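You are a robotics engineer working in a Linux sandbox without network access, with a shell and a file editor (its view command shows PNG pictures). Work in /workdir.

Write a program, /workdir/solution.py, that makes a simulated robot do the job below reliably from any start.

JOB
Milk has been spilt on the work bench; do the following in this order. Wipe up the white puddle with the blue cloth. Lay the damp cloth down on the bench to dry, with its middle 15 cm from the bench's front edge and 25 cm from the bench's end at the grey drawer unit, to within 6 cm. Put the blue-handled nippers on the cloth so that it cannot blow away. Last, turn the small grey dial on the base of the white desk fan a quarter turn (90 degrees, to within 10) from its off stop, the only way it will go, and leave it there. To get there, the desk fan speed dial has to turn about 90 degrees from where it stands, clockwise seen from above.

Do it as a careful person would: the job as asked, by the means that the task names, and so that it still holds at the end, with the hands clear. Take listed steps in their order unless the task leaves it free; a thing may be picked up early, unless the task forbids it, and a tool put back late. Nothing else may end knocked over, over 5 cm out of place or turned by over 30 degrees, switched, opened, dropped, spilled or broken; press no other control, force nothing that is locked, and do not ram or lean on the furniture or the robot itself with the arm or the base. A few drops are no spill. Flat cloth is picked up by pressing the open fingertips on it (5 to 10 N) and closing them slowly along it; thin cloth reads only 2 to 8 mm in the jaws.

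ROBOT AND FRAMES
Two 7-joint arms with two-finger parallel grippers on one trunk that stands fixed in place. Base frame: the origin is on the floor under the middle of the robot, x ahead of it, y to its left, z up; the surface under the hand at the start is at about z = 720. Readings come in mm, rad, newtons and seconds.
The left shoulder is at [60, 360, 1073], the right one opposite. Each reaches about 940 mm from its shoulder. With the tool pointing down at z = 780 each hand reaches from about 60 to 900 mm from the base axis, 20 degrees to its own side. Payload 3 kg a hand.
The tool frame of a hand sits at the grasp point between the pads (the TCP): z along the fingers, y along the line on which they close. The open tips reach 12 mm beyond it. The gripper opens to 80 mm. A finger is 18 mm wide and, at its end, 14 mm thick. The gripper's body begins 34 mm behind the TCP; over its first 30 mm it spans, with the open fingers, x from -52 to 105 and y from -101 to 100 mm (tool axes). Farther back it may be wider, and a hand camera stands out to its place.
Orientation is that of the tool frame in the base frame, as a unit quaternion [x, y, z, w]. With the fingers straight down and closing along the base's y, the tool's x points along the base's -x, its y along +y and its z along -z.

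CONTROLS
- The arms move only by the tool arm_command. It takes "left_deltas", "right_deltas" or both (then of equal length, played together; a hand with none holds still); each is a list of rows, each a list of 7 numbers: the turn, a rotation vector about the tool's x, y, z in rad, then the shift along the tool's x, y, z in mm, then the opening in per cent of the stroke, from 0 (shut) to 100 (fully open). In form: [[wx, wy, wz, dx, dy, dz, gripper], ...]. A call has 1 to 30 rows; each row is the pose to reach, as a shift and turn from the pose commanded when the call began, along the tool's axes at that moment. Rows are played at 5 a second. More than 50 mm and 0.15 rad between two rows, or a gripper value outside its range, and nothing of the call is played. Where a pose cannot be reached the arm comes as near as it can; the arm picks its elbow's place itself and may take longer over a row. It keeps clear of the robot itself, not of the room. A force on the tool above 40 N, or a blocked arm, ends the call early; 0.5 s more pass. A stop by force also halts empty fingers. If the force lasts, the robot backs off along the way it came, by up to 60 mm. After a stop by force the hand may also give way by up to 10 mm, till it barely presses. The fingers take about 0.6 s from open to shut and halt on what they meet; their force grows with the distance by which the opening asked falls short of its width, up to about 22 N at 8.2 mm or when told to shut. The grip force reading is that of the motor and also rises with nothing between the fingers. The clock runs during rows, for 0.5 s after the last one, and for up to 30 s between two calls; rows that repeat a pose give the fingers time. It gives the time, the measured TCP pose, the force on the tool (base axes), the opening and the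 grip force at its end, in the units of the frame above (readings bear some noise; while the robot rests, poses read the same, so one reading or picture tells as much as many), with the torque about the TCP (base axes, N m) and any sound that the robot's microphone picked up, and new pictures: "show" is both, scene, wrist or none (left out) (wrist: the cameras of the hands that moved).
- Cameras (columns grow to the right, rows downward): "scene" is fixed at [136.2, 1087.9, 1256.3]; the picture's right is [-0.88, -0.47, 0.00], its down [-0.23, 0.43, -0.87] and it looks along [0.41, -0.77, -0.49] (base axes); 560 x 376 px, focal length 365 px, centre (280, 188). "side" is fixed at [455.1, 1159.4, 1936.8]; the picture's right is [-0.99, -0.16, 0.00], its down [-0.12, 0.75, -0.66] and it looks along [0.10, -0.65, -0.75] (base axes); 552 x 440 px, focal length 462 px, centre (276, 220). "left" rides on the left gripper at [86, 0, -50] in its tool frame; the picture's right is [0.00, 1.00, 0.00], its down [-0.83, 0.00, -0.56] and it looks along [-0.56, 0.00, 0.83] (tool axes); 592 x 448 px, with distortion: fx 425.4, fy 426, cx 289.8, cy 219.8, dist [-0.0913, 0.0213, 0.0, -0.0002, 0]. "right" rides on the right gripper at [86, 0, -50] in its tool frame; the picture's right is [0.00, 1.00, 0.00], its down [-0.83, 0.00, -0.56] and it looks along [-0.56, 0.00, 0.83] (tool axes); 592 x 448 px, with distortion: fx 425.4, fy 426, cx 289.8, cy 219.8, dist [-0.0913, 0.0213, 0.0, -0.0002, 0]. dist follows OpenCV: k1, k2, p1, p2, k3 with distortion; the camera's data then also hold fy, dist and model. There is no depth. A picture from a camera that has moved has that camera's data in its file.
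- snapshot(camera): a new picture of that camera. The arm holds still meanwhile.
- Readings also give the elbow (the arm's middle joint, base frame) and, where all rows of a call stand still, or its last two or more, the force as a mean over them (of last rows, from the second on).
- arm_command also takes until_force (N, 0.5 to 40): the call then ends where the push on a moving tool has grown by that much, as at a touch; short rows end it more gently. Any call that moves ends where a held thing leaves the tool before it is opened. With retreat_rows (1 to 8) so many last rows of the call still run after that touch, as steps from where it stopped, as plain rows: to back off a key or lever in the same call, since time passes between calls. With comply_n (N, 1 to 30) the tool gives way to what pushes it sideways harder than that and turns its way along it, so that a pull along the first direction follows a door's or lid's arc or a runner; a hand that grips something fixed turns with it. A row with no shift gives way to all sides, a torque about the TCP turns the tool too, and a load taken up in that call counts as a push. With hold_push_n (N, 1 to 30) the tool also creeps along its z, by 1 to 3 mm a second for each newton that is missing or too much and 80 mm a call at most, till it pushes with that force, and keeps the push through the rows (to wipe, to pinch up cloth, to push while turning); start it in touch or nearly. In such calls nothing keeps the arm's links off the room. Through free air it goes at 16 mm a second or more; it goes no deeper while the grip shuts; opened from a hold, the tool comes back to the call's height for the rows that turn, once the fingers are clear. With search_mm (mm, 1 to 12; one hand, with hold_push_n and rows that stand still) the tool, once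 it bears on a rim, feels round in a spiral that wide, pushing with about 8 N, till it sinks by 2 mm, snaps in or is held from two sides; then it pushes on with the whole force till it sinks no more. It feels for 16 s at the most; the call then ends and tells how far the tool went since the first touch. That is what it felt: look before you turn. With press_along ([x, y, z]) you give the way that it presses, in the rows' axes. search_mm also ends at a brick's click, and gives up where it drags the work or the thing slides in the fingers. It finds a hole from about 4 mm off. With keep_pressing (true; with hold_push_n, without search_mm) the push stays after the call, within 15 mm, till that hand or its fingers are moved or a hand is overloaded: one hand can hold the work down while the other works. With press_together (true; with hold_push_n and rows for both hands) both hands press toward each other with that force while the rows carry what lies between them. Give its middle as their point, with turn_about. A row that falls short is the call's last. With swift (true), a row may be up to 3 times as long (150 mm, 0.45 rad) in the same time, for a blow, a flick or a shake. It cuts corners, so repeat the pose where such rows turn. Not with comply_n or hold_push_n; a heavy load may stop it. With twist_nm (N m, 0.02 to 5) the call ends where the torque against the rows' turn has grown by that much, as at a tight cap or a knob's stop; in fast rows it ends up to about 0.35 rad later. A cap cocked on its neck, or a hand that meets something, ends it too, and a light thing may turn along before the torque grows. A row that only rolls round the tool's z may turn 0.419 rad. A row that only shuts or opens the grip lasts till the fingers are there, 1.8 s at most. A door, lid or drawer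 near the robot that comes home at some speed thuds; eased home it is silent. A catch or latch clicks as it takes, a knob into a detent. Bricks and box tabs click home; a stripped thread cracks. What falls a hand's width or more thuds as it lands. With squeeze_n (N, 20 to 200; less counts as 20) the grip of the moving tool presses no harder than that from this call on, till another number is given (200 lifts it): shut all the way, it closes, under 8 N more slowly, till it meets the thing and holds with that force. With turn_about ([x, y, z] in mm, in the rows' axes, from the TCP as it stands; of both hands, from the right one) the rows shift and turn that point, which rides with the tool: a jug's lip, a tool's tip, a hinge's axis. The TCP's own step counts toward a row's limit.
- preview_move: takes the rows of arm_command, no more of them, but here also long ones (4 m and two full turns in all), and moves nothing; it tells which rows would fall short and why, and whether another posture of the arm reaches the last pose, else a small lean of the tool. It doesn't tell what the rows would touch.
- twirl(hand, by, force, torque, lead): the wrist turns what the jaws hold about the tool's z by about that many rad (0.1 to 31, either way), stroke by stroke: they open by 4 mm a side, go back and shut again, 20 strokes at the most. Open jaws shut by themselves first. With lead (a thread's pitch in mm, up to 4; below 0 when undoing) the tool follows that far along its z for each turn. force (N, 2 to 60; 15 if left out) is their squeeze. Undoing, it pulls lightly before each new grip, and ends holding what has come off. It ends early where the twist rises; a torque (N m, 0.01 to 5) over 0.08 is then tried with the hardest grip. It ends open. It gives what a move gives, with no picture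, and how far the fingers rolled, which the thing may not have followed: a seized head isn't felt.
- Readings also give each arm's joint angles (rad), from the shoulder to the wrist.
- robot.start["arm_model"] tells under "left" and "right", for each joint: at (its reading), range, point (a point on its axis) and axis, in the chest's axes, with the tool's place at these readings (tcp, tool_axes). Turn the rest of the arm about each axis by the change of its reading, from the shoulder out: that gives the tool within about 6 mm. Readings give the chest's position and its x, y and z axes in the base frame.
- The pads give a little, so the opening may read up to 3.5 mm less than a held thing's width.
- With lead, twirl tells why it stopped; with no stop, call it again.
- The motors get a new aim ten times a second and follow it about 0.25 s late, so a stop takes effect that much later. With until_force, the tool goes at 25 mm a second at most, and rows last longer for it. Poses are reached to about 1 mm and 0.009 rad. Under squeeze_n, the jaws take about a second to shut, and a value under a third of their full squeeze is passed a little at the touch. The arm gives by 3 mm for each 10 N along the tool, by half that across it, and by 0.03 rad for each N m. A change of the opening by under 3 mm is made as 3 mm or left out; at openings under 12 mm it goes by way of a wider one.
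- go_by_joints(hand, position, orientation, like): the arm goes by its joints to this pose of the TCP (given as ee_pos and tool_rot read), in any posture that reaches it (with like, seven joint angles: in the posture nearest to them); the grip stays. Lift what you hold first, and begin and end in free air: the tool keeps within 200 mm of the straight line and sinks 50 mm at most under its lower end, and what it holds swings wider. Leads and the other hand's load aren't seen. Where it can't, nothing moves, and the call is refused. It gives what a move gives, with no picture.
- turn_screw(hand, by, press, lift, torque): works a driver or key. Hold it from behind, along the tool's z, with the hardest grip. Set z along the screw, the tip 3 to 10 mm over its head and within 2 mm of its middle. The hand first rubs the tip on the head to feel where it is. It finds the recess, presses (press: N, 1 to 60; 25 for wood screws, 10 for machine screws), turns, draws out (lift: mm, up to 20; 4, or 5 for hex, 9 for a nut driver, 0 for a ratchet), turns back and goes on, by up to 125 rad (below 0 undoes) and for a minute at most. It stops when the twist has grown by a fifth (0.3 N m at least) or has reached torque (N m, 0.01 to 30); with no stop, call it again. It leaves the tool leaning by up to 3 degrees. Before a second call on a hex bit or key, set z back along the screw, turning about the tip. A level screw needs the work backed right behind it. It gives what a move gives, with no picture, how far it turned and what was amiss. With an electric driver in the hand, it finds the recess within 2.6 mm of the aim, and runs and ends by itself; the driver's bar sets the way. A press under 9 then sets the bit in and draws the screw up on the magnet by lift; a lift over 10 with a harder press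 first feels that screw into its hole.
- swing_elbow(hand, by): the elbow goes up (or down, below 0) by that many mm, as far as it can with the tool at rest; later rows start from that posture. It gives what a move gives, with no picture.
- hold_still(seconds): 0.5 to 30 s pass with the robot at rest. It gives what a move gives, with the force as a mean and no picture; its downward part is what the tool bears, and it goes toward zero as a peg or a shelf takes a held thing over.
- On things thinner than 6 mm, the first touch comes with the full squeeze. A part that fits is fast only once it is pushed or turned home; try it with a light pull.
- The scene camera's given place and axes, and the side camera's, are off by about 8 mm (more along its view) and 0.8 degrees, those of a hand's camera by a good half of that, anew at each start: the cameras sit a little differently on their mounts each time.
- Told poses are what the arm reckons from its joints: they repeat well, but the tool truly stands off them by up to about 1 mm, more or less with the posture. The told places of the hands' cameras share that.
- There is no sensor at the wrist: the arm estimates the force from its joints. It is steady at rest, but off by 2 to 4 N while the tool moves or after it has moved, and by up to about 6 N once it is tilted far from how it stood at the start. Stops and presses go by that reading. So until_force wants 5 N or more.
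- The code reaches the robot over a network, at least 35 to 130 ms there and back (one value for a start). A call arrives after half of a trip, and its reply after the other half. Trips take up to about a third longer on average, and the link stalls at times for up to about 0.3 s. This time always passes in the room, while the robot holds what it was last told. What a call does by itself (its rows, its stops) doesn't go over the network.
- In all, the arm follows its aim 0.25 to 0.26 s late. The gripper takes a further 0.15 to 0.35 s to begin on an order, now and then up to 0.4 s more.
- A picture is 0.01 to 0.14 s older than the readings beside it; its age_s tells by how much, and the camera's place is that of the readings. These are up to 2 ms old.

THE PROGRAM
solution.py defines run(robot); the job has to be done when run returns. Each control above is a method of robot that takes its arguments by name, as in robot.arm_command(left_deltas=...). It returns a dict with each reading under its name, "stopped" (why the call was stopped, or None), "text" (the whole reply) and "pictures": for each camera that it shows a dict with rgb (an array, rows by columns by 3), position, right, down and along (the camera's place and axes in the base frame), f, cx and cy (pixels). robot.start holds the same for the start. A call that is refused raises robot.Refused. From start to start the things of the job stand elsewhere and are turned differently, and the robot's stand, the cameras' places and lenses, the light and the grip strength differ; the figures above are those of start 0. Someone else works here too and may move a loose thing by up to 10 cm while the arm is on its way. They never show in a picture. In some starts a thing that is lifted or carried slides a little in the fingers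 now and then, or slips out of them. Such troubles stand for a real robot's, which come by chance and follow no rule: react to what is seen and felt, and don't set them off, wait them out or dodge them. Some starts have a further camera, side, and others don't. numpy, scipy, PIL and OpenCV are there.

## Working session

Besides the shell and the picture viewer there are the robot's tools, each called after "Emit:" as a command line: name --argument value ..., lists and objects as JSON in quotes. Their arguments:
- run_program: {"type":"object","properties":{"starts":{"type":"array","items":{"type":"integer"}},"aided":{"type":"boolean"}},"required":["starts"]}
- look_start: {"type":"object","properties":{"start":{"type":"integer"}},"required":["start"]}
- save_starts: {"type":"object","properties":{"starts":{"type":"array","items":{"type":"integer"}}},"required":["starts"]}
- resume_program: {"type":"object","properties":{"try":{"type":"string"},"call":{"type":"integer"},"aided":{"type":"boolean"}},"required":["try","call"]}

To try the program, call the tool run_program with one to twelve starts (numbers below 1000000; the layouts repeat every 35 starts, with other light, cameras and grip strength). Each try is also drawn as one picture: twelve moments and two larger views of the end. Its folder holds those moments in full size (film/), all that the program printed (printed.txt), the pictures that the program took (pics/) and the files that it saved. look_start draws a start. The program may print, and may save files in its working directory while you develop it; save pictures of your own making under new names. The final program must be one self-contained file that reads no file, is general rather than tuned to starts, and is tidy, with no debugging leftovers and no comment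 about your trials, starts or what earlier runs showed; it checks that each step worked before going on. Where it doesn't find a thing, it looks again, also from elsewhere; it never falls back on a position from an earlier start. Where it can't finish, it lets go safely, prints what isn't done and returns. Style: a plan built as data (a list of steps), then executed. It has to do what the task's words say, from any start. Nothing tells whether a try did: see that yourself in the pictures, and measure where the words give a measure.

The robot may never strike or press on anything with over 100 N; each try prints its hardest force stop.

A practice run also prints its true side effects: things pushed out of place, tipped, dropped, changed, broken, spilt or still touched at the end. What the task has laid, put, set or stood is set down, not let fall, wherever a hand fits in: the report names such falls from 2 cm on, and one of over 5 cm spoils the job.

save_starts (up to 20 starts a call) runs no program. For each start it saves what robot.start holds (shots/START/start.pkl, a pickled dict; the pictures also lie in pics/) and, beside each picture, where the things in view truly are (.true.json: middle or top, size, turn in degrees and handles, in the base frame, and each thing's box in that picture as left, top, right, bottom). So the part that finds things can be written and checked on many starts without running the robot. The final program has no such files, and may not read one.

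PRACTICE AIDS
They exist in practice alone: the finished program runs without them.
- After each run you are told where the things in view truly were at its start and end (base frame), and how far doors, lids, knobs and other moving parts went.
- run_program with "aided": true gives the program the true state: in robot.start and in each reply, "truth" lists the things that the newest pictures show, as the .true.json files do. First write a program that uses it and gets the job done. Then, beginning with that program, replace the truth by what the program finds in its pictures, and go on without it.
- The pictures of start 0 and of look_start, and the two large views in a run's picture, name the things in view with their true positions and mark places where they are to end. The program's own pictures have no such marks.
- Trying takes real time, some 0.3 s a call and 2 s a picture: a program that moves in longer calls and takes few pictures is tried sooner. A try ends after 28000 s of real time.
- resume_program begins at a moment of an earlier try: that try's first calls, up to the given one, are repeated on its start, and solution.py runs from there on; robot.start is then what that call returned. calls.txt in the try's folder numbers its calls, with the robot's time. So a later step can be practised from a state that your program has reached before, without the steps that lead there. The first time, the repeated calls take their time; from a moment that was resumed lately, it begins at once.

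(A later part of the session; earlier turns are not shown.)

```bash
cd /workdir; cat dev/clear.py; cat dev/e7.py; cat dev/mont.py; cat dev/pk.py; cat dev/table.py
```

```text
import numpy as np, sys
sys.path.insert(0,'/workdir/dev')
from lib0 import tool
from scipy.spatial import cKDTree
def box(x,y,z,s=4):
    g=[np.linspace(a,b,max(2,int((b-a)/s)+1)) for a,b in (x,y,z)]
    return np.stack(np.meshgrid(*g,indexing='ij'),-1).reshape(-1,3)
def cyl(r,z,s=4):
    a=np.linspace(0,2*np.pi,int(2*np.pi*r/s)); zz=np.arange(z[0],z[1]+1,s)
    A,Z=np.meshgrid(a,zz); return np.stack([r*np.cos(A),r*np.sin(A),Z],-1).reshape(-1,3)
PARTS=dict(body=box((-22,22),(-101,101),(-113,-34)),bx=box((-54,-30),(-18,18),(-84,-46)),
 cam=np.array([92,0,-66])+box((-13,13),(-14,14),(-13,13))@tool(0,34).T,l7=cyl(45,(-270,-110)),prot=box((-24,24),(-92,-40),(-150,-115)))
def fan():
    x=np.linspace(-50,50,80); r=134*(1-np.abs(x/50)**3)**(1/3); a=np.linspace(0,2*np.pi,240)
    P=[np.stack([870+xx+0*a,-300+rr*np.cos(a),985+rr*np.sin(a)],-1) for xx,rr in zip(x,r)]
    return np.concatenate(P)
ENV=dict(cage=fan(),stem=cyl(19,(750,920),2)+[902,-300,0],tub=cyl(58,(720,785),2)+[720,-140,0],post=cyl(14,(720,780),2)+[590,-350,0],
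   base=np.concatenate([cyl(r,(z,z),2) for r,z in zip(np.linspace(95,20,38),np.linspace(732,758,38))])+[890,-300,0], hous=cyl(34,(740,756),2)+[835,-300,0])
T={k:cKDTree(v) for k,v in ENV.items()}
def clear(p,R):
    best=[]
    for n,P in PARTS.items():
        W=p+P@R.T
        best.append((W[:,2].min()-720,n,'bench'))
        for k,t in T.items(): best.append((t.query(W,distance_upper_bound=60)[0].min(),n,k))
    return min(best)
if __name__=='__main__':
  for lean in (38,42,46,50):
    print(lean,' | '.join('%d: %.0f %s-%s'%(yaw,*clear(np.array([833,-300,775.]),tool(yaw,lean))) for yaw in (-45,-35,-25,-10,0,10,25,35,45,60)))
def squeeze(b, h, gs, push=7):
    R = b.rot(h)
    b.cmd(h, [[0,0,0,0,0,0,g] for g in gs], hold_push_n=push, press_along=[float(v) for v in R.T @ [0, 0, -1]])
def look(b, tag, y):
    b.view('left', [400, y, 1080], yaw=-90, pitch=15)
    p = b.snap('left', tag)
    c = [t for t in p['truth'] if t['name'] == 'microfibre cloth'][0]
    print(tag, {k: c[k] for k in ('centre', 'own_corners', 'top_z', 'lies_open')}, b.state['left_joint angles'])
    return np.array(c['centre'])
def run(robot):
    b = Bot(robot)
    pinch = truth(robot.start, 'blue end nippers')['centre'][0] < 710
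    b.move('right', [400, -480, 1000], tool(0,0))
    for q, Q in (([300, 300, 740], tool(-90, 0)), ([900, -300, 740], tool(0, 0))):
        rv = Rot.from_matrix(b.rot('left').T @ Q).as_rotvec(); d = b.rot('left').T @ (np.array(q) - b.pos('left'))
        rep = robot.preview_move(left_deltas=[[*map(float, rv), *map(float, d), 100]])
        print('PREVIEW', {k: v for k, v in rep.items() if k not in ('truth', 'pictures')})
    R = tool(0, -15)
    b.move('left', [500, 248, 755], R)
    b.move('left', [500, 248, 725], R, step=5, until_force=6)
    slide(b, 'left', [[-155, 0]], step=12)
    b.move('left', b.pos('left') + [0,0,25], R)
    b.move('left', [450, 150, 950], R)
    R = tool(-90, -12)
    b.move('left', [450, 150, 950], R)
    b.move('left', [395, 168, 755], R, grip=40 if pinch else 100)
    b.move('left', [395, 168, 725], R, step=5, until_force=6)
    if pinch:
        squeeze(b, 'left', [40, 35, 30, 25, 20, 15, 10, 5, 0, 0, 0])
        b.move('left', b.pos('left') + [0,-30,20], R, step=8)
        b.move('left', b.pos('left') + [0,-90,0], R, step=10)
        b.snap('left', 'C1')
        b.move('left', b.pos('left') + [0,-170,0], R, step=6)
        b.move('left', b.pos('left') + [0,-15,-12], R, step=6)
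        b.move('left', b.pos('left') + [0,0,-20], R, step=4, until_force=6)
        squeeze(b, 'left', [5, 10, 15, 20, 25, 30, 35, 40, 40, 40])
    else:
        slide(b, 'left', [[0, -110]], step=10)
        b.snap('left', 'C1')
        slide(b, 'left', [[0, -180]], step=6)
    b.move('left', b.pos('left') + [0,0,40], R, grip=None)
    c = look(b, 'B1', 50)
    R = tool(-90, 0)
    b.move('left', [c[0], c[1] + 78, 755], R, grip=100)
    b.move('left', [c[0], c[1] + 78, 725], R, step=5, until_force=6)
    slide(b, 'left', [[0, 130]], step=10)
    b.move('left', b.pos('left') + [0,0,40], R)
    c = look(b, 'B2', 80)
    b.move('left', [c[0], c[1] - 82, 755], R)
    b.move('left', [c[0], c[1] - 82, 725], R, step=5, until_force=6)
    slide(b, 'left', [[405 - c[0], -200 - c[1]]], step=10)
    b.move('left', b.pos('left') + [0,0,40], R)
    c = look(b, 'B3', -50)
    rep = b.upd(robot.go_by_joints(hand='left', position=[500, 250, 1050], orientation=[0, 1, 0, 0], like=[0.3, 0, 0, 2.2, 0, 0.9, 0.3])); b.say('left', rep); print(rep['left_joint angles'])
import sys, cv2, numpy as np
def mont(files,out,cols,scale=1.0,labels=None):
    ims=[cv2.imread(f) if isinstance(f,str) else f for f in files]
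    h=max(i.shape[0] for i in ims); w=max(i.shape[1] for i in ims)
    rows=(len(ims)+cols-1)//cols
    M=np.zeros((rows*h,cols*w,3),np.uint8)
    for k,i in enumerate(ims):
        i=i.copy()
        lab=labels[k] if labels else (files[k][-28:] if isinstance(files[k],str) else str(k))
        cv2.putText(i,lab,(4,16),0,0.5,(0,255,255),1,cv2.LINE_AA)
        M[(k//cols)*h:(k//cols)*h+i.shape[0],(k%cols)*w:(k%cols)*w+i.shape[1]]=i
    if scale!=1: M=cv2.resize(M,None,fx=scale,fy=scale,interpolation=cv2.INTER_AREA if scale<1 else cv2.INTER_CUBIC)
    cv2.imwrite(out,M)
if __name__=='__main__':
    mont(sys.argv[4:],sys.argv[1],int(sys.argv[2]),float(sys.argv[3]))
import sys,pickle,cv2
sys.path.insert(0,'/workdir/dev')
from mont import mont
out,cols,scale=sys.argv[1],int(sys.argv[2]),float(sys.argv[3])
fs=sys.argv[4:]
mont([pickle.load(open(f,'rb'))['rgb'][:,:,::-1] for f in fs],out,cols,scale,[f[-24:] for f in fs])
import pickle, json, numpy as np
for s in range(40):
    d=pickle.load(open(f'shots/{s}/start.pkl','rb'))
    T=json.load(open(f'shots/{s}/pics/000_scene.true.json'))['things']
    g=lambda n:[t for t in T if t['name']==n]
    c=g('microfibre cloth')[0]; b=g('bare front of the bench')[0]; n=g('blue end nippers')[0]; di=g('desk fan speed dial')[0]
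    cs=np.array(c['own_corners']); yaw=np.degrees(np.arctan2(*(cs[1]-cs[0])[[1,0]]))
    print(s,'cloth',c['centre'],'%.0f'%yaw,'| bench',b['top'],b['yaw'],b['size'],'| nip',n['centre'],n['yaw'],'| dial',di['centre'],di['now'],'| L',d['left_ee_pos'],'R',d['right_ee_pos'],list(d['pictures']), d['pictures']['scene']['position'], d['chest position'])
```

View /workdir/start0/pics/000_scene.png

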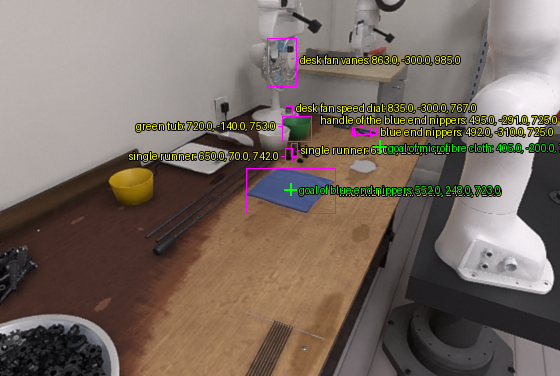

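```bash
cd /workdir; python3 dev/table.py | cut -c1-230; ls runs/003_start1 runs/004_start1 runs/006_start31; ls view | head -80
```

```text
0 cloth [553.0, 248.0, 723.0] -91 | bench [375.0, 130.0, 720.0] -90.0 [1100.0, 240.0] | nip [492.0, -310.0, 725.0] 165.0 | dial [835.0, -300.0, 767.0] 0.0 | L [630.5, 145.6, 1094.2] R [529.4, -306.5, 1018.7] ['scene', 'right', 'le
1 cloth [553.0, 248.0, 723.0] -91 | bench [375.0, 130.0, 720.0] -90.0 [1100.0, 240.0] | nip [565.0, -101.0, 725.0] 91.0 | dial [835.0, -300.0, 767.0] 0.0 | L [563.1, 217.0, 1085.4] R [509.3, -223.6, 1036.4] ['scene', 'right', 'lef
2 cloth [503.0, 198.0, 723.0] -91 | bench [325.0, 80.0, 720.0] -90.0 [1100.0, 240.0] | nip [480.0, -263.0, 725.0] -86.0 | dial [785.0, -350.0, 767.0] 0.0 | L [555.3, 97.6, 1016.3] R [539.2, -386.8, 1032.4] ['scene', 'right', 'left
3 cloth [552.0, 248.0, 723.0] -91 | bench [375.0, 130.0, 720.0] -90.0 [1100.0, 240.0] | nip [413.0, -256.0, 725.0] -165.0 | dial [835.0, -300.0, 767.0] 0.0 | L [599.7, 144.4, 1088.4] R [543.2, -359.2, 1099.8] ['scene', 'right', 'l
4 cloth [552.0, 298.0, 723.0] -91 | bench [375.0, 180.0, 720.0] -90.0 [1100.0, 240.0] | nip [556.0, -74.0, 725.0] 17.0 | dial [835.0, -250.0, 767.0] 0.0 | L [581.3, 207.2, 1078.3] R [484.3, -273.1, 1101.7] ['scene', 'right', 'left
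5 cloth [552.0, 248.0, 723.0] -91 | bench [375.0, 130.0, 720.0] -90.0 [1100.0, 240.0] | nip [490.0, -274.0, 725.0] -130.0 | dial [835.0, -300.0, 767.0] 0.0 | L [536.3, 190.3, 1057.4] R [498.3, -363.3, 1091.3] ['scene', 'right', 'l
6 cloth [503.0, 248.0, 723.0] -91 | bench [325.0, 130.0, 720.0] -90.0 [1100.0, 240.0] | nip [356.0, -253.0, 725.0] 135.0 | dial [785.0, -300.0, 767.0] 0.0 | L [597.5, 172.7, 1041.7] R [581.9, -307.5, 1035.2] ['scene', 'right', 'le
7 cloth [553.0, 298.0, 723.0] -91 | bench [375.0, 180.0, 720.0] -90.0 [1100.0, 240.0] | nip [538.0, -4.0, 726.0] -99.0 | dial [835.0, -250.0, 767.0] 0.0 | L [609.2, 233.7, 1095.3] R [505.3, -208.3, 1109.7] ['scene', 'right', 'left
8 cloth [502.0, 198.0, 723.0] -91 | bench [325.0, 80.0, 720.0] -90.0 [1100.0, 240.0] | nip [346.0, -178.0, 725.0] 15.0 | dial [785.0, -350.0, 767.0] 0.0 | L [332.4, 49.2, 1124.5] R [451.0, -331.5, 1039.4] ['scene', 'right', 'left'
9 cloth [503.0, 298.0, 723.0] -91 | bench [325.0, 180.0, 720.0] -90.0 [1100.0, 240.0] | nip [627.0, -274.0, 725.0] -86.0 | dial [785.0, -250.0, 767.0] 0.0 | L [564.7, 135.4, 1035.1] R [641.7, -271.0, 1083.8] ['scene', 'right', 'le
10 cloth [503.0, 398.0, 723.0] -91 | bench [325.0, 280.0, 720.0] -90.0 [1100.0, 240.0] | nip [638.0, -149.0, 725.0] 93.0 | dial [785.0, -150.0, 767.0] 0.0 | L [477.9, 223.1, 1110.4] R [546.0, -195.1, 1061.7] ['scene', 'right', 'le
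11 cloth [552.0, 198.0, 723.0] -91 | bench [375.0, 80.0, 720.0] -90.0 [1100.0, 240.0] | nip [435.0, -195.0, 725.0] -177.0 | dial [835.0, -350.0, 767.0] 0.0 | L [519.7, 155.9, 1055.6] R [433.3, -346.0, 1099.0] ['scene', 'right', 'l
12 cloth [503.0, 248.0, 723.0] -91 | bench [325.0, 130.0, 720.0] -90.0 [1100.0, 240.0] | nip [639.0, -288.0, 725.0] -22.0 | dial [785.0, -300.0, 767.0] 0.0 | L [519.8, 172.9, 1084.3] R [450.7, -307.9, 1122.0] ['scene', 'right', 'l
13 cloth [552.0, 198.0, 723.0] -91 | bench [375.0, 80.0, 720.0] -90.0 [1100.0, 240.0] | nip [480.0, -400.0, 725.0] 87.0 | dial [835.0, -350.0, 767.0] 0.0 | L [334.6, 30.4, 1114.0] R [516.6, -440.8, 1099.4] ['scene', 'right', 'left
14 cloth [502.0, 198.0, 723.0] -91 | bench [325.0, 80.0, 720.0] -90.0 [1100.0, 240.0] | nip [669.0, -345.0, 725.0] 147.0 | dial [785.0, -350.0, 767.0] 0.0 | L [408.3, 42.4, 1056.1] R [423.2, -365.5, 1115.1] ['scene', 'right', 'lef
15 cloth [503.0, 248.0, 723.0] -91 | bench [325.0, 130.0, 720.0] -90.0 [1100.0, 240.0] | nip [667.0, -306.0, 725.0] 69.0 | dial [785.0, -300.0, 767.0] 0.0 | L [501.1, 141.4, 1078.9] R [507.6, -273.6, 1086.5] ['scene', 'right', 'le
16 cloth [503.0, 198.0, 723.0] -91 | bench [325.0, 80.0, 720.0] -90.0 [1100.0, 240.0] | nip [444.0, -462.0, 725.0] -87.0 | dial [785.0, -350.0, 767.0] 0.0 | L [627.5, 106.0, 1040.4] R [438.6, -324.4, 1099.6] ['scene', 'right', 'le
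17 cloth [503.0, 198.0, 723.0] -91 | bench [325.0, 80.0, 720.0] -90.0 [1100.0, 240.0] | nip [453.0, -395.0, 725.0] 139.0 | dial [785.0, -350.0, 767.0] 0.0 | L [405.2, 64.2, 1075.2] R [531.7, -428.9, 1094.5] ['scene', 'right', 'lef
18 cloth [553.0, 248.0, 723.0] -91 | bench [375.0, 130.0, 720.0] -90.0 [1100.0, 240.0] | nip [340.0, -184.0, 725.0] -119.0 | dial [835.0, -300.0, 767.0] 0.0 | L [593.7, 127.5, 1056.5] R [492.2, -314.5, 1089.5] ['scene', 'right', '
19 cloth [503.0, 248.0, 723.0] -91 | bench [325.0, 130.0, 720.0] -90.0 [1100.0, 240.0] | nip [486.0, -263.0, 725.0] -96.0 | dial [785.0, -300.0, 767.0] 0.0 | L [562.4, 177.9, 1044.5] R [451.9, -248.7, 1049.1] ['scene', 'right', 'l
20 cloth [553.0, 298.0, 723.0] -91 | bench [375.0, 180.0, 720.0] -90.0 [1100.0, 240.0] | nip [631.0, -200.0, 725.0] 168.0 | dial [835.0, -250.0, 767.0] 0.0 | L [557.9, 139.9, 1078.4] R [480.2, -271.5, 1054.9] ['scene', 'right', 'l
21 cloth [503.0, 248.0, 723.0] -91 | bench [325.0, 130.0, 720.0] -90.0 [1100.0, 240.0] | nip [387.0, -119.0, 725.0] -5.0 | dial [785.0, -300.0, 767.0] 0.0 | L [606.0, 146.4, 1048.1] R [506.4, -271.2, 1108.4] ['scene', 'right', 'le
22 cloth [553.0, 298.0, 723.0] -91 | bench [375.0, 180.0, 720.0] -90.0 [1100.0, 240.0] | nip [529.0, -18.0, 726.0] -99.0 | dial [835.0, -250.0, 767.0] 0.0 | L [533.3, 173.9, 1024.4] R [478.4, -239.3, 1021.5] ['scene', 'right', 'le
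23 cloth [552.0, 198.0, 723.0] -91 | bench [375.0, 80.0, 720.0] -90.0 [1100.0, 240.0] | nip [537.0, -237.0, 725.0] -36.0 | dial [835.0, -350.0, 767.0] 0.0 | L [514.8, 159.6, 1066.1] R [511.9, -334.6, 1086.7] ['scene', 'right', 'le
24 cloth [553.0, 248.0, 723.0] -91 | bench [375.0, 130.0, 720.0] -90.0 [1100.0, 240.0] | nip [504.0, -102.0, 725.0] -76.0 | dial [835.0, -300.0, 767.0] 0.0 | L [655.1, 202.6, 1033.9] R [593.4, -361.2, 1031.3] ['scene', 'right', 'l
25 cloth [502.0, 98.0, 723.0] -91 | bench [325.0, -20.0, 720.0] -90.0 [1100.0, 240.0] | nip [355.0, -392.0, 725.0] -106.0 | dial [785.0, -450.0, 767.0] 0.0 | L [556.4, 22.5, 1073.3] R [402.0, -397.8, 1092.2] ['scene', 'right', 'le
26 cloth [553.0, 248.0, 723.0] -91 | bench [375.0, 130.0, 720.0] -90.0 [1100.0, 240.0] | nip [551.0, -231.0, 725.0] 21.0 | dial [835.0, -300.0, 767.0] 0.0 | L [601.5, 233.8, 1094.2] R [501.6, -298.7, 1055.3] ['scene', 'right', 'le
27 cloth [503.0, 248.0, 723.0] -91 | bench [325.0, 130.0, 720.0] -90.0 [1100.0, 240.0] | nip [380.0, -149.0, 725.0] 48.0 | dial [785.0, -300.0, 767.0] 0.0 | L [569.8, 158.1, 1125.4] R [593.9, -282.9, 1015.9] ['scene', 'right', 'le
28 cloth [552.0, 148.0, 723.0] -91 | bench [375.0, 30.0, 720.0] -90.0 [1100.0, 240.0] | nip [388.0, -375.0, 725.0] 68.0 | dial [835.0, -400.0, 767.0] 0.0 | L [483.5, 40.4, 1026.1] R [399.4, -372.4, 1016.7] ['scene', 'right', 'left
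29 cloth [503.0, 298.0, 723.0] -91 | bench [325.0, 180.0, 720.0] -90.0 [1100.0, 240.0] | nip [455.0, -37.0, 725.0] -152.0 | dial [785.0, -250.0, 767.0] 0.0 | L [594.3, 221.9, 1111.7] R [641.8, -225.3, 1106.6] ['scene', 'right', 'l
30 cloth [553.0, 198.0, 723.0] -91 | bench [375.0, 80.0, 720.0] -90.0 [1100.0, 240.0] | nip [518.0, -127.0, 726.0] -175.0 | dial [835.0, -350.0, 767.0] 0.0 | L [541.7, 158.7, 1071.6] R [467.1, -310.7, 1041.2] ['scene', 'right', 'l
31 cloth [553.0, 248.0, 723.0] -91 | bench [375.0, 130.0, 720.0] -90.0 [1100.0, 240.0] | nip [698.0, -369.0, 725.0] 25.0 | dial [835.0, -300.0, 767.0] 0.0 | L [517.4, 93.6, 1108.1] R [565.2, -391.4, 1044.9] ['scene', 'right', 'lef
32 cloth [553.0, 248.0, 723.0] -91 | bench [375.0, 130.0, 720.0] -90.0 [1100.0, 240.0] | nip [720.0, -356.0, 725.0] -60.0 | dial [835.0, -300.0, 767.0] 0.0 | L [537.0, 171.1, 1123.6] R [583.3, -357.2, 1030.8] ['scene', 'right', 'l
33 cloth [553.0, 148.0, 723.0] -91 | bench [375.0, 30.0, 720.0] -90.0 [1100.0, 240.0] | nip [728.0, -381.0, 725.0] -72.0 | dial [835.0, -400.0, 767.0] 0.0 | L [408.6, 44.1, 1102.8] R [409.7, -316.5, 1065.1] ['scene', 'right', 'lef
34 cloth [553.0, 248.0, 723.0] -91 | bench [375.0, 130.0, 720.0] -90.0 [1100.0, 240.0] | nip [474.0, -328.0, 725.0] 79.0 | dial [835.0, -300.0, 767.0] 0.0 | L [509.4, 139.1, 1092.3] R [533.7, -273.6, 1098.0] ['scene', 'right', 'le
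35 cloth [553.0, 248.0, 723.0] -91 | bench [375.0, 130.0, 720.0] -90.0 [1100.0, 240.0] | nip [492.0, -310.0, 725.0] 165.0 | dial [835.0, -300.0, 767.0] 0.0 | L [557.9, 183.0, 1080.5] R [472.8, -318.1, 1076.9] ['scene', 'right', 'l
36 cloth [552.0, 248.0, 723.0] -91 | bench [375.0, 130.0, 720.0] -90.0 [1100.0, 240.0] | nip [565.0, -101.0, 725.0] 91.0 | dial [835.0, -300.0, 767.0] 0.0 | L [550.6, 227.0, 1111.4] R [602.5, -288.9, 1015.3] ['scene', 'right', 'le
37 cloth [503.0, 198.0, 723.0] -91 | bench [325.0, 80.0, 720.0] -90.0 [1100.0, 240.0] | nip [480.0, -263.0, 725.0] -86.0 | dial [785.0, -350.0, 767.0] 0.0 | L [510.6, 124.7, 1036.0] R [534.4, -436.6, 1033.6] ['scene', 'right', 'le
38 cloth [553.0, 248.0, 723.0] -91 | bench [375.0, 130.0, 720.0] -90.0 [1100.0, 240.0] | nip [413.0, -256.0, 725.0] -165.0 | dial [835.0, -300.0, 767.0] 0.0 | L [493.1, 167.1, 1109.8] R [543.0, -336.9, 1023.2] ['scene', 'right', '
39 cloth [553.0, 298.0, 723.0] -91 | bench [375.0, 180.0, 720.0] -90.0 [1100.0, 240.0] | nip [556.0, -75.0, 725.0] 17.0 | dial [835.0, -250.0, 767.0] 0.0 | L [532.7, 260.1, 1024.5] R [525.1, -197.2, 1110.3] ['scene', 'right', 'lef
runs/003_start1:
10_scene.pkl
11_side.pkl
D1.pkl
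D2.pkl
D3.pkl
D4.pkl
D5.pkl
F1.pkl
F2.pkl
L1.pkl
R1.pkl
R2.pkl
R3.pkl
calls.txt
film
film.png
pics
printed.txt
solution.py

runs/004_start1:
01_left.pkl
07_left.pkl
10_left.pkl
C1.pkl
H1.pkl
H2.pkl
H3.pkl
H4.pkl
S1.pkl
S2.pkl
calls.txt
film
film.png
pics
printed.txt
solution.py

runs/006_start31:
B0.pkl
B1.pkl
B2.pkl
B3.pkl
B4.pkl
B5.pkl
B6.pkl
B7.pkl
B8.pkl
B9.pkl
calls.txt
film
film.png
pics
printed.txt
solution.py
a.png
b.png
```

```bash
cd /workdir; cat shots/0/pics/000_scene.true.json | python3 -c "
import json,sys
d=json.load(sys.stdin)
for k,v in d.items():
    if k!='things': print(k,v)
for t in d['things']: print(t)
"; cat dev/e1.py
```

```text
time_s 0.0
{'name': 'microfibre cloth', 'centre': [553.0, 248.0, 723.0], 'corners': [[652.0, 345.0, 724.0], [453.0, 351.0, 725.0], [448.0, 154.0, 723.0], [646.0, 148.0, 723.0]], 'top_z': 727.0, 'own_corners': [[453.0, 351.0, 725.0], [448.0, 154.0, 723.0], [646.0, 148.0, 723.0], [652.0, 345.0, 724.0]], 'lies_open': 1.0, 'box': [246, 168, 335, 213]}
{'name': 'bare front of the bench', 'top': [375.0, 130.0, 720.0], 'size': [1100.0, 240.0], 'yaw': -90.0}
{'name': 'blue end nippers', 'centre': [492.0, -310.0, 725.0], 'size': [100.0, 29.0, 10.0], 'yaw': 165.0, 'tilt': 0, 'foot_top_z': [720.0, 730.0], 'box': [352, 127, 376, 134]}
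{'name': 'desk fan speed dial', 'centre': [835.0, -300.0, 767.0], 'handles': [[835.0, -300.0, 766.0]], 'moves': 'turns', 'axis': [0.0, 0.0, -1.0], 'pivot': [835.0, -300.0, 756.0], 'now': 0.0, 'shut_open': [0.0, 120.0], 'box': [285, 106, 292, 113]}
{'name': 'handle of the blue end nippers', 'centre': [495.0, -291.0, 725.0], 'moves': 'turns', 'axis': [0.0, 0.0, -1.0], 'pivot': [524.0, -316.0, 725.0], 'now': 15.0, 'shut_open': [0.0, 15.0], 'box': [354, 127, 370, 137]}
{'name': 'desk fan vanes', 'centre': [863.0, -300.0, 985.0], 'moves': 'turns', 'axis': [1.0, 0.0, 0.0], 'pivot': [890.0, -300.0, 985.0], 'now': 0.0, 'shut_open': [0.0, 180.0], 'box': [267, 38, 296, 86]}
{'name': 'spare end of the long tie wire', 'centre': [527.0, -96.0, 720.0], 'moves': 'turns', 'axis': [1.0, 0.01, 0.0], 'pivot': [527.0, -88.0, 720.0], 'now': 0.0, 'shut_open': [-130.0, 130.0]}
{'name': 'spare end of the long tie wire', 'centre': [547.0, -96.0, 720.0], 'moves': 'turns', 'axis': [1.0, 0.01, 0.0], 'pivot': [547.0, -88.0, 720.0], 'now': 0.0, 'shut_open': [-130.0, 130.0]}
{'name': 'spare end of the long tie wire', 'centre': [567.0, -96.0, 720.0], 'moves': 'turns', 'axis': [1.0, 0.01, 0.0], 'pivot': [567.0, -88.0, 720.0], 'now': 0.0, 'shut_open': [-130.0, 130.0]}
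{'name': 'single runner', 'centre': [650.0, 70.0, 742.0], 'size': [22.0, 22.0, 44.0], 'yaw': -90.0, 'tilt': 0, 'foot_top_z': [720.0, 763.0], 'box': [285, 148, 292, 161]}
{'name': 'green tub', 'centre': [720.0, -140.0, 753.0], 'size': [116.0, 113.0, 65.0], 'yaw': -90.0, 'tilt': 0, 'foot_top_z': [720.0, 785.0], 'box': [282, 116, 311, 141]}
{'name': 'spare end of the long tie wire', 'centre': [527.0, -79.0, 720.0], 'moves': 'turns', 'axis': [0.0, 0.0, 1.0], 'pivot': [527.0, -70.0, 720.0], 'now': 0.0, 'shut_open': [-130.0, 130.0]}
{'name': 'spare end of the long tie wire', 'centre': [547.0, -79.0, 720.0], 'moves': 'turns', 'axis': [0.0, 0.0, 1.0], 'pivot': [547.0, -70.0, 720.0], 'now': 0.0, 'shut_open': [-130.0, 130.0]}
{'name': 'spare end of the long tie wire', 'centre': [567.0, -79.0, 720.0], 'moves': 'turns', 'axis': [0.0, 0.0, 1.0], 'pivot': [567.0, -70.0, 720.0], 'now': 0.0, 'shut_open': [-130.0, 130.0]}
{'name': 'single notch', 'centre': [605.0, 70.0, 726.0], 'size': [24.0, 24.0, 13.0], 'yaw': -90.0, 'tilt': 0, 'foot_top_z': [720.0, 733.0]}
{'name': 'single runner', 'centre': [650.0, 25.0, 742.0], 'size': [22.0, 22.0, 44.0], 'yaw': -70.0, 'tilt': 0, 'foot_top_z': [720.0, 763.0], 'box': [291, 143, 297, 156]}
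def run(robot):
    print(os.getcwd(), os.listdir('.'), os.path.exists('/workdir/dev'))
    b = Bot(robot)
    t0=time.time()
    b.view('left', [450, 230, 1200], name='L1')
    print(b.last['text']); print(list(b.last))
    b.view('right', [400, -280, 1200], name='R1')
    b.view('right', [400, -100, 1100], name='R2')
    b.view('right', [600, -300, 1150], pitch=10, name='R3')
    b.view('right', [620, -300, 950], pitch=45, name='D1')
    b.view('right', [700, -300, 880], pitch=50, name='D2')
    b.view('right', [700, -300, 830], pitch=60, name='D3')
    b.view('right', [700, -380, 860], yaw=35, pitch=55, name='D4')
    b.view('right', [700, -220, 880], yaw=-35, pitch=55, name='D5')
    b.snap('scene'); b.snap('side')
    b.view('right', [550, -300, 950], pitch=75, name='F1')
    b.view('right', [600, -100, 980], yaw=-40, pitch=75, name='F2')
    print(time.time()-t0)
```

```bash
cd /workdir; python3 dev/pk.py view/a.png 3 1.0 runs/003_start1/{L1,R1,R2,R3,D1,D2}.pkl
```

```text
(no output)
```

View /workdir/view/a.png

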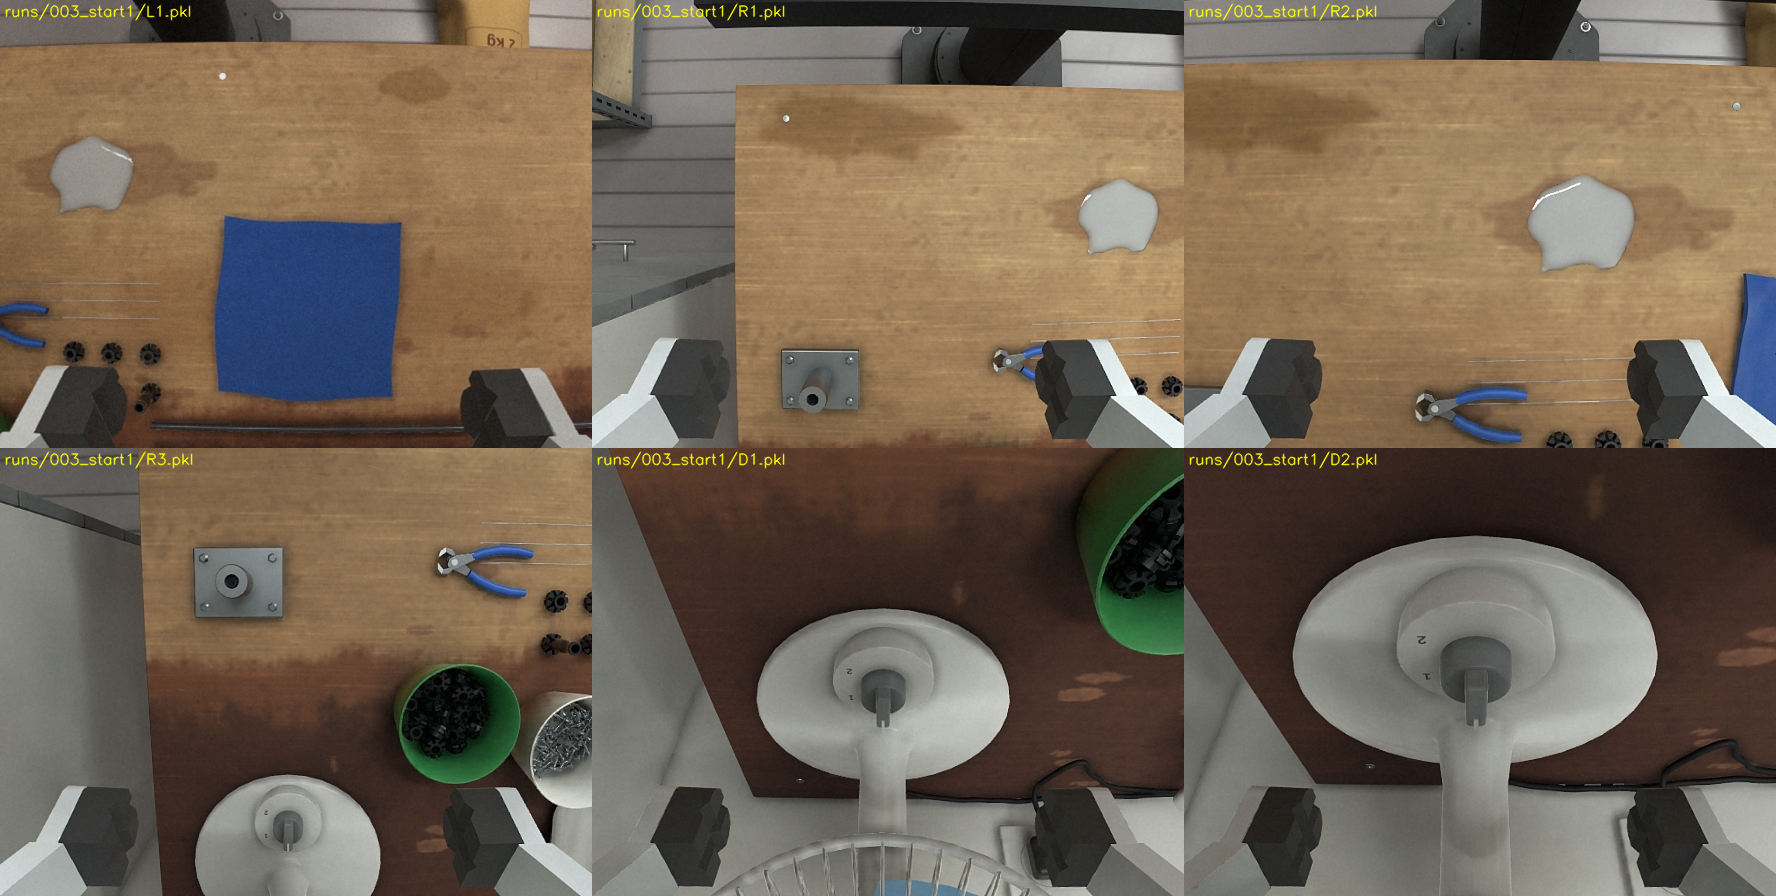

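```bash
cd /workdir; python3 -c "
import pickle,numpy as np
d=pickle.load(open('shots/0/start.pkl','rb'))
for h in ('left','right'):
    m=d['arm_model'][h]
    for k,v in m.items(): print(h,k,np.round(v,3).tolist() if not isinstance(v,str) else v)
print(d['text'][:1500])
for s in range(0,12):
    d=pickle.load(open(f'shots/{s}/start.pkl','rb'))
    print(s,[(c,p['rgb'].shape,p['f'],p['cx'],p['cy']) for c,p in d['pictures'].items() if c in('left','right')], d['pictures']['left'].get('dist'))
"; grep -n "joints" runs/009_start32/printed.txt | head -20; sed -n 1,12p runs/009_start32/printed.txt | cut -c1-900
```

```text
left at [0.302, 0.171, 0.062, 1.789, -0.011, 1.182, 0.367]
left range [[-2.862, 2.862], [-1.728, 1.728], [-2.862, 2.862], [0.105, 3.037], [-2.862, 2.862], [-0.576, 3.124], [-3.648, 2.077]]
left point [[60.0, 360.0, 0.0], [60.0, 360.0, 0.0], [111.2, 344.1, 311.4], [187.2, 315.1, 297.4], [548.4, 177.3, 228.2], [548.4, 177.3, 228.2], [630.5, 145.8, 121.2]]
left axis [[0.0, 0.0, -1.0], [0.297, 0.955, 0.0], [-0.162, 0.05, -0.986], [0.355, 0.935, -0.01], [-0.864, 0.332, 0.379], [0.359, 0.934, 0.0], [0.0, -0.0, 1.0]]
8:   joints [0.218, 0.351, 0.131, 2.78, 0.159, 0.258, 0.187]
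16:   joints [0.522, 0.525, 0.183, 2.368, -0.597, 0.464, -0.319]
18:   joints [0.709, 0.78, 0.283, 1.857, -0.478, 0.761, -0.255]
26:   joints [0.325, 0.45, 0.068, 2.646, -0.579, 0.047, -0.607]
34:   joints [0.796, 1.093, 0.375, 1.312, -0.466, 0.824, -0.264]
t=1.8 right aim [ 400. -480. 1000.] at [400.0, -479.9, 999.3] F [-0.2, 1.3, 0.1] T [-0.28, 0.11, 0.04] gap 80.1 gf 0.1 stop None
PREVIEW {'stopped': None, 'text': 'every row is in reach', 'every row is in reach': ''}
PREVIEW {'stopped': None, 'text': 'left hand would fall short: row 1 (row 1: the arm is stretched; short by 326.0 mm and 0.0 rad; no clear posture reaches the last pose from here)', 'left hand would fall short': 'row 1 (row 1: the arm is stretched; short by 326.0 mm and 0.0 rad; no clear posture reaches the last pose from here)'}
t=4.7 left aim [500. 248. 755.] at [500.1, 248.1, 755.0] F [1.8, 0.4, -0.2] T [-0.33, 0.09, -0.05] gap 80.1 gf 0.0 stop None
t=6.6 left aim [500. 248. 725.] at [500.6, 247.8, 737.3] F [0.0, 0.4, 3.6] T [-0.09, 0.0, -0.13] gap 80.1 gf 0.0 stop stopped in row 6 (left hand): the force on the tool changed by as much as was asked; the commanded pose now lies on the row's line, as far along as the tool got
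    >> stopped in row 6 (left hand): the force on the tool changed by as much as was asked; the commanded pose now lies on the row's line, as far along as the tool got
t=9.8 left aim None at [346.8, 247.6, 736.9] F [2.3, -0.4, 5.1] T [-0.08, -0.06, -0.11] gap 80.1 gf 0.1 stop None
   joints [0.218, 0.351, 0.131, 2.78, 0.159, 0.258, 0.187]
t=10.6 left aim [346.8 247.6 761.9] at [345.0, 247.8, 760.4] F [1.9, -1.5, -1.2] T [0.13, 0.25, -0.3] gap 80.1 gf 0.0 stop None
t=12.4 left aim [450. 150. 950.] at [452.0, 150.2, 950.1] F [2.7, 0.1, -1.7] T [0.1, 0.32, 0.07] gap 80.1 gf 0.1 stop None
t=15.9 left aim [450. 150. 950.] at [450.0, 149.8, 949.7] F [2.2, -2.1, -1.2] T [0.18, 0.16, 0.01] gap 80.1 gf 0.1 stop None
t=17.7 left aim [395. 168. 755.] at [395.4, 168.5, 754.7] F [-0.4, -1.9, -0.2] T [0.06, -0.03, -0.03] gap 80.1 gf 0.1 stop NoneTraceback (most recent call last):
  File "<string>", line 6, in <module>
    for k,v in m.items(): print(h,k,np.round(v,3).tolist() if not isinstance(v,str) else v)
                                    ~~~~~~~~^^^^^
    return _wrapfunc(a, 'round', decimals=decimals, out=out)
    return _wrapit(obj, method, *args, **kwds)
    result = getattr(arr, method)(*args, **kwds)
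numpy._core._exceptions._UFuncOutputCastingError: Cannot cast ufunc 'multiply' output from dtype('float64') to dtype('bool') with casting rule 'same_kind'
```

```bash
cd /workdir; python3 -c "
import pickle,numpy as np
d=pickle.load(open('shots/0/start.pkl','rb'))
for k,v in d['arm_model']['right'].items(): print(k,v)
print([k for k in d['arm_model']])
for s in range(0,12):
    d=pickle.load(open(f'shots/{s}/start.pkl','rb'))
    print(s,[(c,p['rgb'].shape,p['f'],p['cx'],p['cy']) for c,p in d['pictures'].items() if c in('left','right')], d['pictures']['left'].get('dist'))
"; cat runs/007_start26/solution.py | sed -n '/^def run/,$p'
```

```text
at [0.03107, -0.15882, 0.08168, 2.39564, 0.01658, 0.90356, 0.1014]
range [[-2.86234, 2.86234], [-1.72788, 1.72788], [-2.86234, 2.86234], [0.10472, 3.03687], [-2.86234, 2.86234], [-0.57596, 3.12414], [-3.64774, 2.07694]]
point [[60.0, -360.0, 0.0], [60.0, -360.0, 0.0], [10.0, -361.6, 312.0], [91.0, -352.3, 325.0], [441.8, -315.1, 152.4], [441.8, -315.1, 152.4], [529.5, -306.2, 45.5]]
axis [[0.0, 0.0, 1.0], [-0.0311, 0.9995, 0.0], [-0.1581, -0.0049, 0.9874], [-0.1116, 0.9937, -0.0129], [0.7819, 0.0797, -0.6183], [-0.1013, 0.9949, 0.0002], [0.0006, 0.0002, -1.0]]
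slides [False, False, False, False, False, False, False]
tcp [529.5, -306.2, -54.5]
tool_axes [[-1.0, -0.0001, -0.0006], [-0.0001, 1.0, 0.0002], [0.0006, 0.0002, -1.0]]
['left', 'right']
0 [('right', (448, 592, 3), 425.4, 289.8, 219.8), ('left', (448, 592, 3), 425.4, 289.8, 219.8)] [-0.0913  0.0213  0.     -0.0002  0.    ]
1 [('right', (448, 592, 3), 425.4, 289.8, 219.8), ('left', (448, 592, 3), 425.4, 289.8, 219.8)] [-0.0913  0.0213  0.     -0.0002  0.    ]
2 [('right', (448, 592, 3), 425.4, 289.8, 219.8), ('left', (448, 592, 3), 425.4, 289.8, 219.8)] [-0.0913  0.0213  0.     -0.0002  0.    ]
3 [('right', (448, 592, 3), 425.4, 289.8, 219.8), ('left', (448, 592, 3), 425.4, 289.8, 219.8)] [-0.0913  0.0213  0.     -0.0002  0.    ]
4 [('right', (448, 592, 3), 425.4, 289.8, 219.8), ('left', (448, 592, 3), 425.4, 289.8, 219.8)] [-0.0913  0.0213  0.     -0.0002  0.    ]
5 [('right', (448, 592, 3), 425.4, 289.8, 219.8), ('left', (448, 592, 3), 425.4, 289.8, 219.8)] [-0.0913  0.0213  0.     -0.0002  0.    ]
6 [('right', (448, 592, 3), 425.4, 289.8, 219.8), ('left', (448, 592, 3), 425.4, 289.8, 219.8)] [-0.0913  0.0213  0.     -0.0002  0.    ]
7 [('right', (448, 592, 3), 425.4, 289.8, 219.8), ('left', (448, 592, 3), 425.4, 289.8, 219.8)] [-0.0913  0.0213  0.     -0.0002  0.    ]
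8 [('right', (448, 592, 3), 425.4, 289.8, 219.8), ('left', (448, 592, 3), 425.4, 289.8, 219.8)] [-0.0913  0.0213  0.     -0.0002  0.    ]
9 [('right', (448, 592, 3), 425.4, 289.8, 219.8), ('left', (448, 592, 3), 425.4, 289.8, 219.8)] [-0.0913  0.0213  0.     -0.0002  0.    ]
10 [('right', (448, 592, 3), 425.4, 289.8, 219.8), ('left', (448, 592, 3), 425.4, 289.8, 219.8)] [-0.0913  0.0213  0.     -0.0002  0.    ]
11 [('right', (448, 592, 3), 425.4, 289.8, 219.8), ('left', (448, 592, 3), 425.4, 289.8, 219.8)] [-0.0913  0.0213  0.     -0.0002  0.    ]
def run(robot):
    b = Bot(robot)
    b.view('right', [520, -230, 1000])
    for k, s in enumerate((45, 25, -5)):
        n, h = nip(b, 'N%d0' % k)
        a = np.radians(n['yaw'] - 7.5); d = np.array([np.cos(a), np.sin(a), 0])
        piv = np.array(n['centre']) - 33 * np.array([np.cos(np.radians(n['yaw'])), np.sin(np.radians(n['yaw'])), 0])
        g = piv + s * d
        R = tool(np.degrees(a), 0)
        b.move('right', [g[0], g[1], 780], R, grip=85)
        b.move('right', [g[0], g[1], 742], R)
        b.move('right', [g[0], g[1], 724], R, step=3, until_force=6)
        z = b.pos('right')[2]
        b.move('right', [g[0], g[1], z + 2], R)
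        b.cmd('right', [[0,0,0,0,0,0,v] for v in (70, 55, 40, 25, 0, 0, 0, 0, 0)])
        nip(b, 'N%d1' % k)
        b.move('right', [g[0], g[1], z + 35], R, step=10)
        b.move('right', [g[0]-80, g[1], z + 35], R, step=20)
        b.move('right', [g[0]-20, g[1], z + 35], R, step=20)
        nip(b, 'N%d2' % k)
        b.move('right', [g[0]-20, g[1], z - 5], R, step=4, until_force=6)
        b.cmd('right', [[0,0,0,0,0,0,v] for v in (85, 85, 85)])
        b.move('right', [g[0]-20, g[1], 820], R)
    nip(b, 'N9')
    D = np.array([835, -300, 773.])
    def at(yaw, back=4, up=0):
        return D - back * np.array([np.cos(np.radians(yaw)), np.sin(np.radians(yaw)), 0]) + [0, 0, up], tool(yaw, 48)
    b.move('right', [600, -300, 900], tool(0, 20))
    b.move('right', *at(22.5, 90, 70), grip=70)
    b.move('right', *at(22.5, 60, 15))
    dial(b, 'K0')
    b.move('right', *at(22.5, 4, 4), step=10)
    b.move('right', *at(22.5, 4, -8), step=2, until_force=5)
    for k in range(2):
        b.move('right', *at(22.5))
        dial(b, 'K%d' % (1 + 2 * k))
        b.cmd('right', [[0,0,0,0,0,0,v] for v in (55, 45, 35, 25, 25, 25, 25)])
        b.cmd('right', b.rows('right', [at(y) for y in np.linspace(22.5, -22.5, 16)[1:]]))
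        dial(b, 'K%d' % (2 + 2 * k))
        b.cmd('right', [[0,0,0,0,0,0,v] for v in (70, 70, 70)])
        b.cmd('right', b.rows('right', [at(y) for y in np.linspace(-22.5, 22.5 if k == 0 else 0, 10)[1:]]))
    b.move('right', *at(0, 60, 15), step=20)
    dial(b, 'K5')
    b.move('right', *at(0, 120, 90))
    dial(b, 'K6')
```

```bash
cd /workdir; python3 dev/mont.py view/a.png 2 1.6 shots/0/pics/000_scene.png shots/0/pics/000_side.png; cat runs/009_start32/pics/*left*.json | head -40; ls runs/009_start32/pics; head -5 runs/009_start32/calls.txt
```

```text
{"position": [449.7, 170.5, 1174.4], "right": [-0.0002, 1.0, -0.0004], "down": [0.8274, 0.0004, 0.5616], "along": [0.5616, -0.0003, -0.8274], "f": 425.4, "cx": 289.8, "cy": 219.8, "fy": 426.0, "dist": [-0.0913, 0.0213, 0.0, -0.0002, 0], "model": "radial", "age_s": 0.107}{"position": [393.9, 130.9, 804.3], "right": [1.0, -0.0007, -0.0004], "down": [-0.0004, -0.9264, 0.3764], "along": [-0.0007, -0.3764, -0.9264], "f": 425.4, "cx": 289.8, "cy": 219.8, "fy": 426.0, "dist": [-0.0913, 0.0213, 0.0, -0.0002, 0], "model": "radial", "age_s": 0.126}{"position": [398.9, 51.1, 1080.0], "right": [1.0, -0.0045, 0.0009], "down": [-0.0046, -0.9622, 0.2721], "along": [-0.0004, -0.2721, -0.9622], "f": 425.4, "cx": 289.8, "cy": 219.8, "fy": 426.0, "dist": [-0.0913, 0.0213, 0.0, -0.0002, 0], "model": "radial", "age_s": 0.101}{"position": [399.1, 50.8, 1080.4], "right": [1.0, -0.0047, 0.0006], "down": [-0.0047, -0.9625, 0.2712], "along": [-0.0007, -0.2713, -0.9625], "f": 425.4, "cx": 289.8, "cy": 219.8, "fy": 426.0, "dist": [-0.0913, 0.0213, 0.0, -0.0002, 0], "model": "radial", "age_s": 0.101}{"position": [397.7, 79.0, 1081.5], "right": [1.0, 0.0029, 0.0006], "down": [0.0027, -0.9642, 0.2652], "along": [0.0014, -0.2652, -0.9642], "f":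 425.4, "cx": 289.8, "cy": 219.8, "fy": 426.0, "dist": [-0.0913, 0.0213, 0.0, -0.0002, 0], "model": "radial", "age_s": 0.127}{"position": [397.8, 79.1, 1081.4], "right": [1.0, 0.0026, 0.0009], "down": [0.0023, -0.9641, 0.2655], "along": [0.0016, -0.2655, -0.9641], "f": 425.4, "cx": 289.8, "cy": 219.8, "fy": 426.0, "dist": [-0.0913, 0.0213, 0.0, -0.0002, 0], "model": "radial", "age_s": 0.101}{"position": [399.1, -50.3, 1080.0], "right": [1.0, -0.0016, -0.0037], "down": [-0.0005, -0.964, 0.2662], "along": [-0.004, -0.2662, -0.9639], "f": 425.4, "cx": 289.8, "cy": 219.8, "fy": 426.0, "dist": [-0.0913, 0.0213, 0.0, -0.0002, 0], "model": "radial", "age_s": 0.112}{"position": [399.2, -50.3, 1080.0], "right": [1.0, -0.0014, -0.0037], "down": [-0.0004, -0.9642, 0.2653], "along": [-0.0039, -0.2653, -0.9642], "f": 425.4, "cx": 289.8, "cy": 219.8, "fy": 426.0, "dist": [-0.0913, 0.0213, 0.0, -0.0002, 0], "model": "radial", "age_s": 0.112}000_left.json
000_left.png
000_right.json
000_right.png
000_scene.json
000_scene.png
000_side.json
000_side.png
016_left.json
016_left.png
021_left.json
021_left.png
022_left.json
022_left.png
030_left.json
030_left.png
031_left.json
031_left.png
039_left.json
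039_left.png
040_left.json
040_left.png
1 1.8 s arm_command
2 1.9 s preview_move
3 2.0 s preview_move
4 4.7 s arm_command
5 6.6 s arm_command
```

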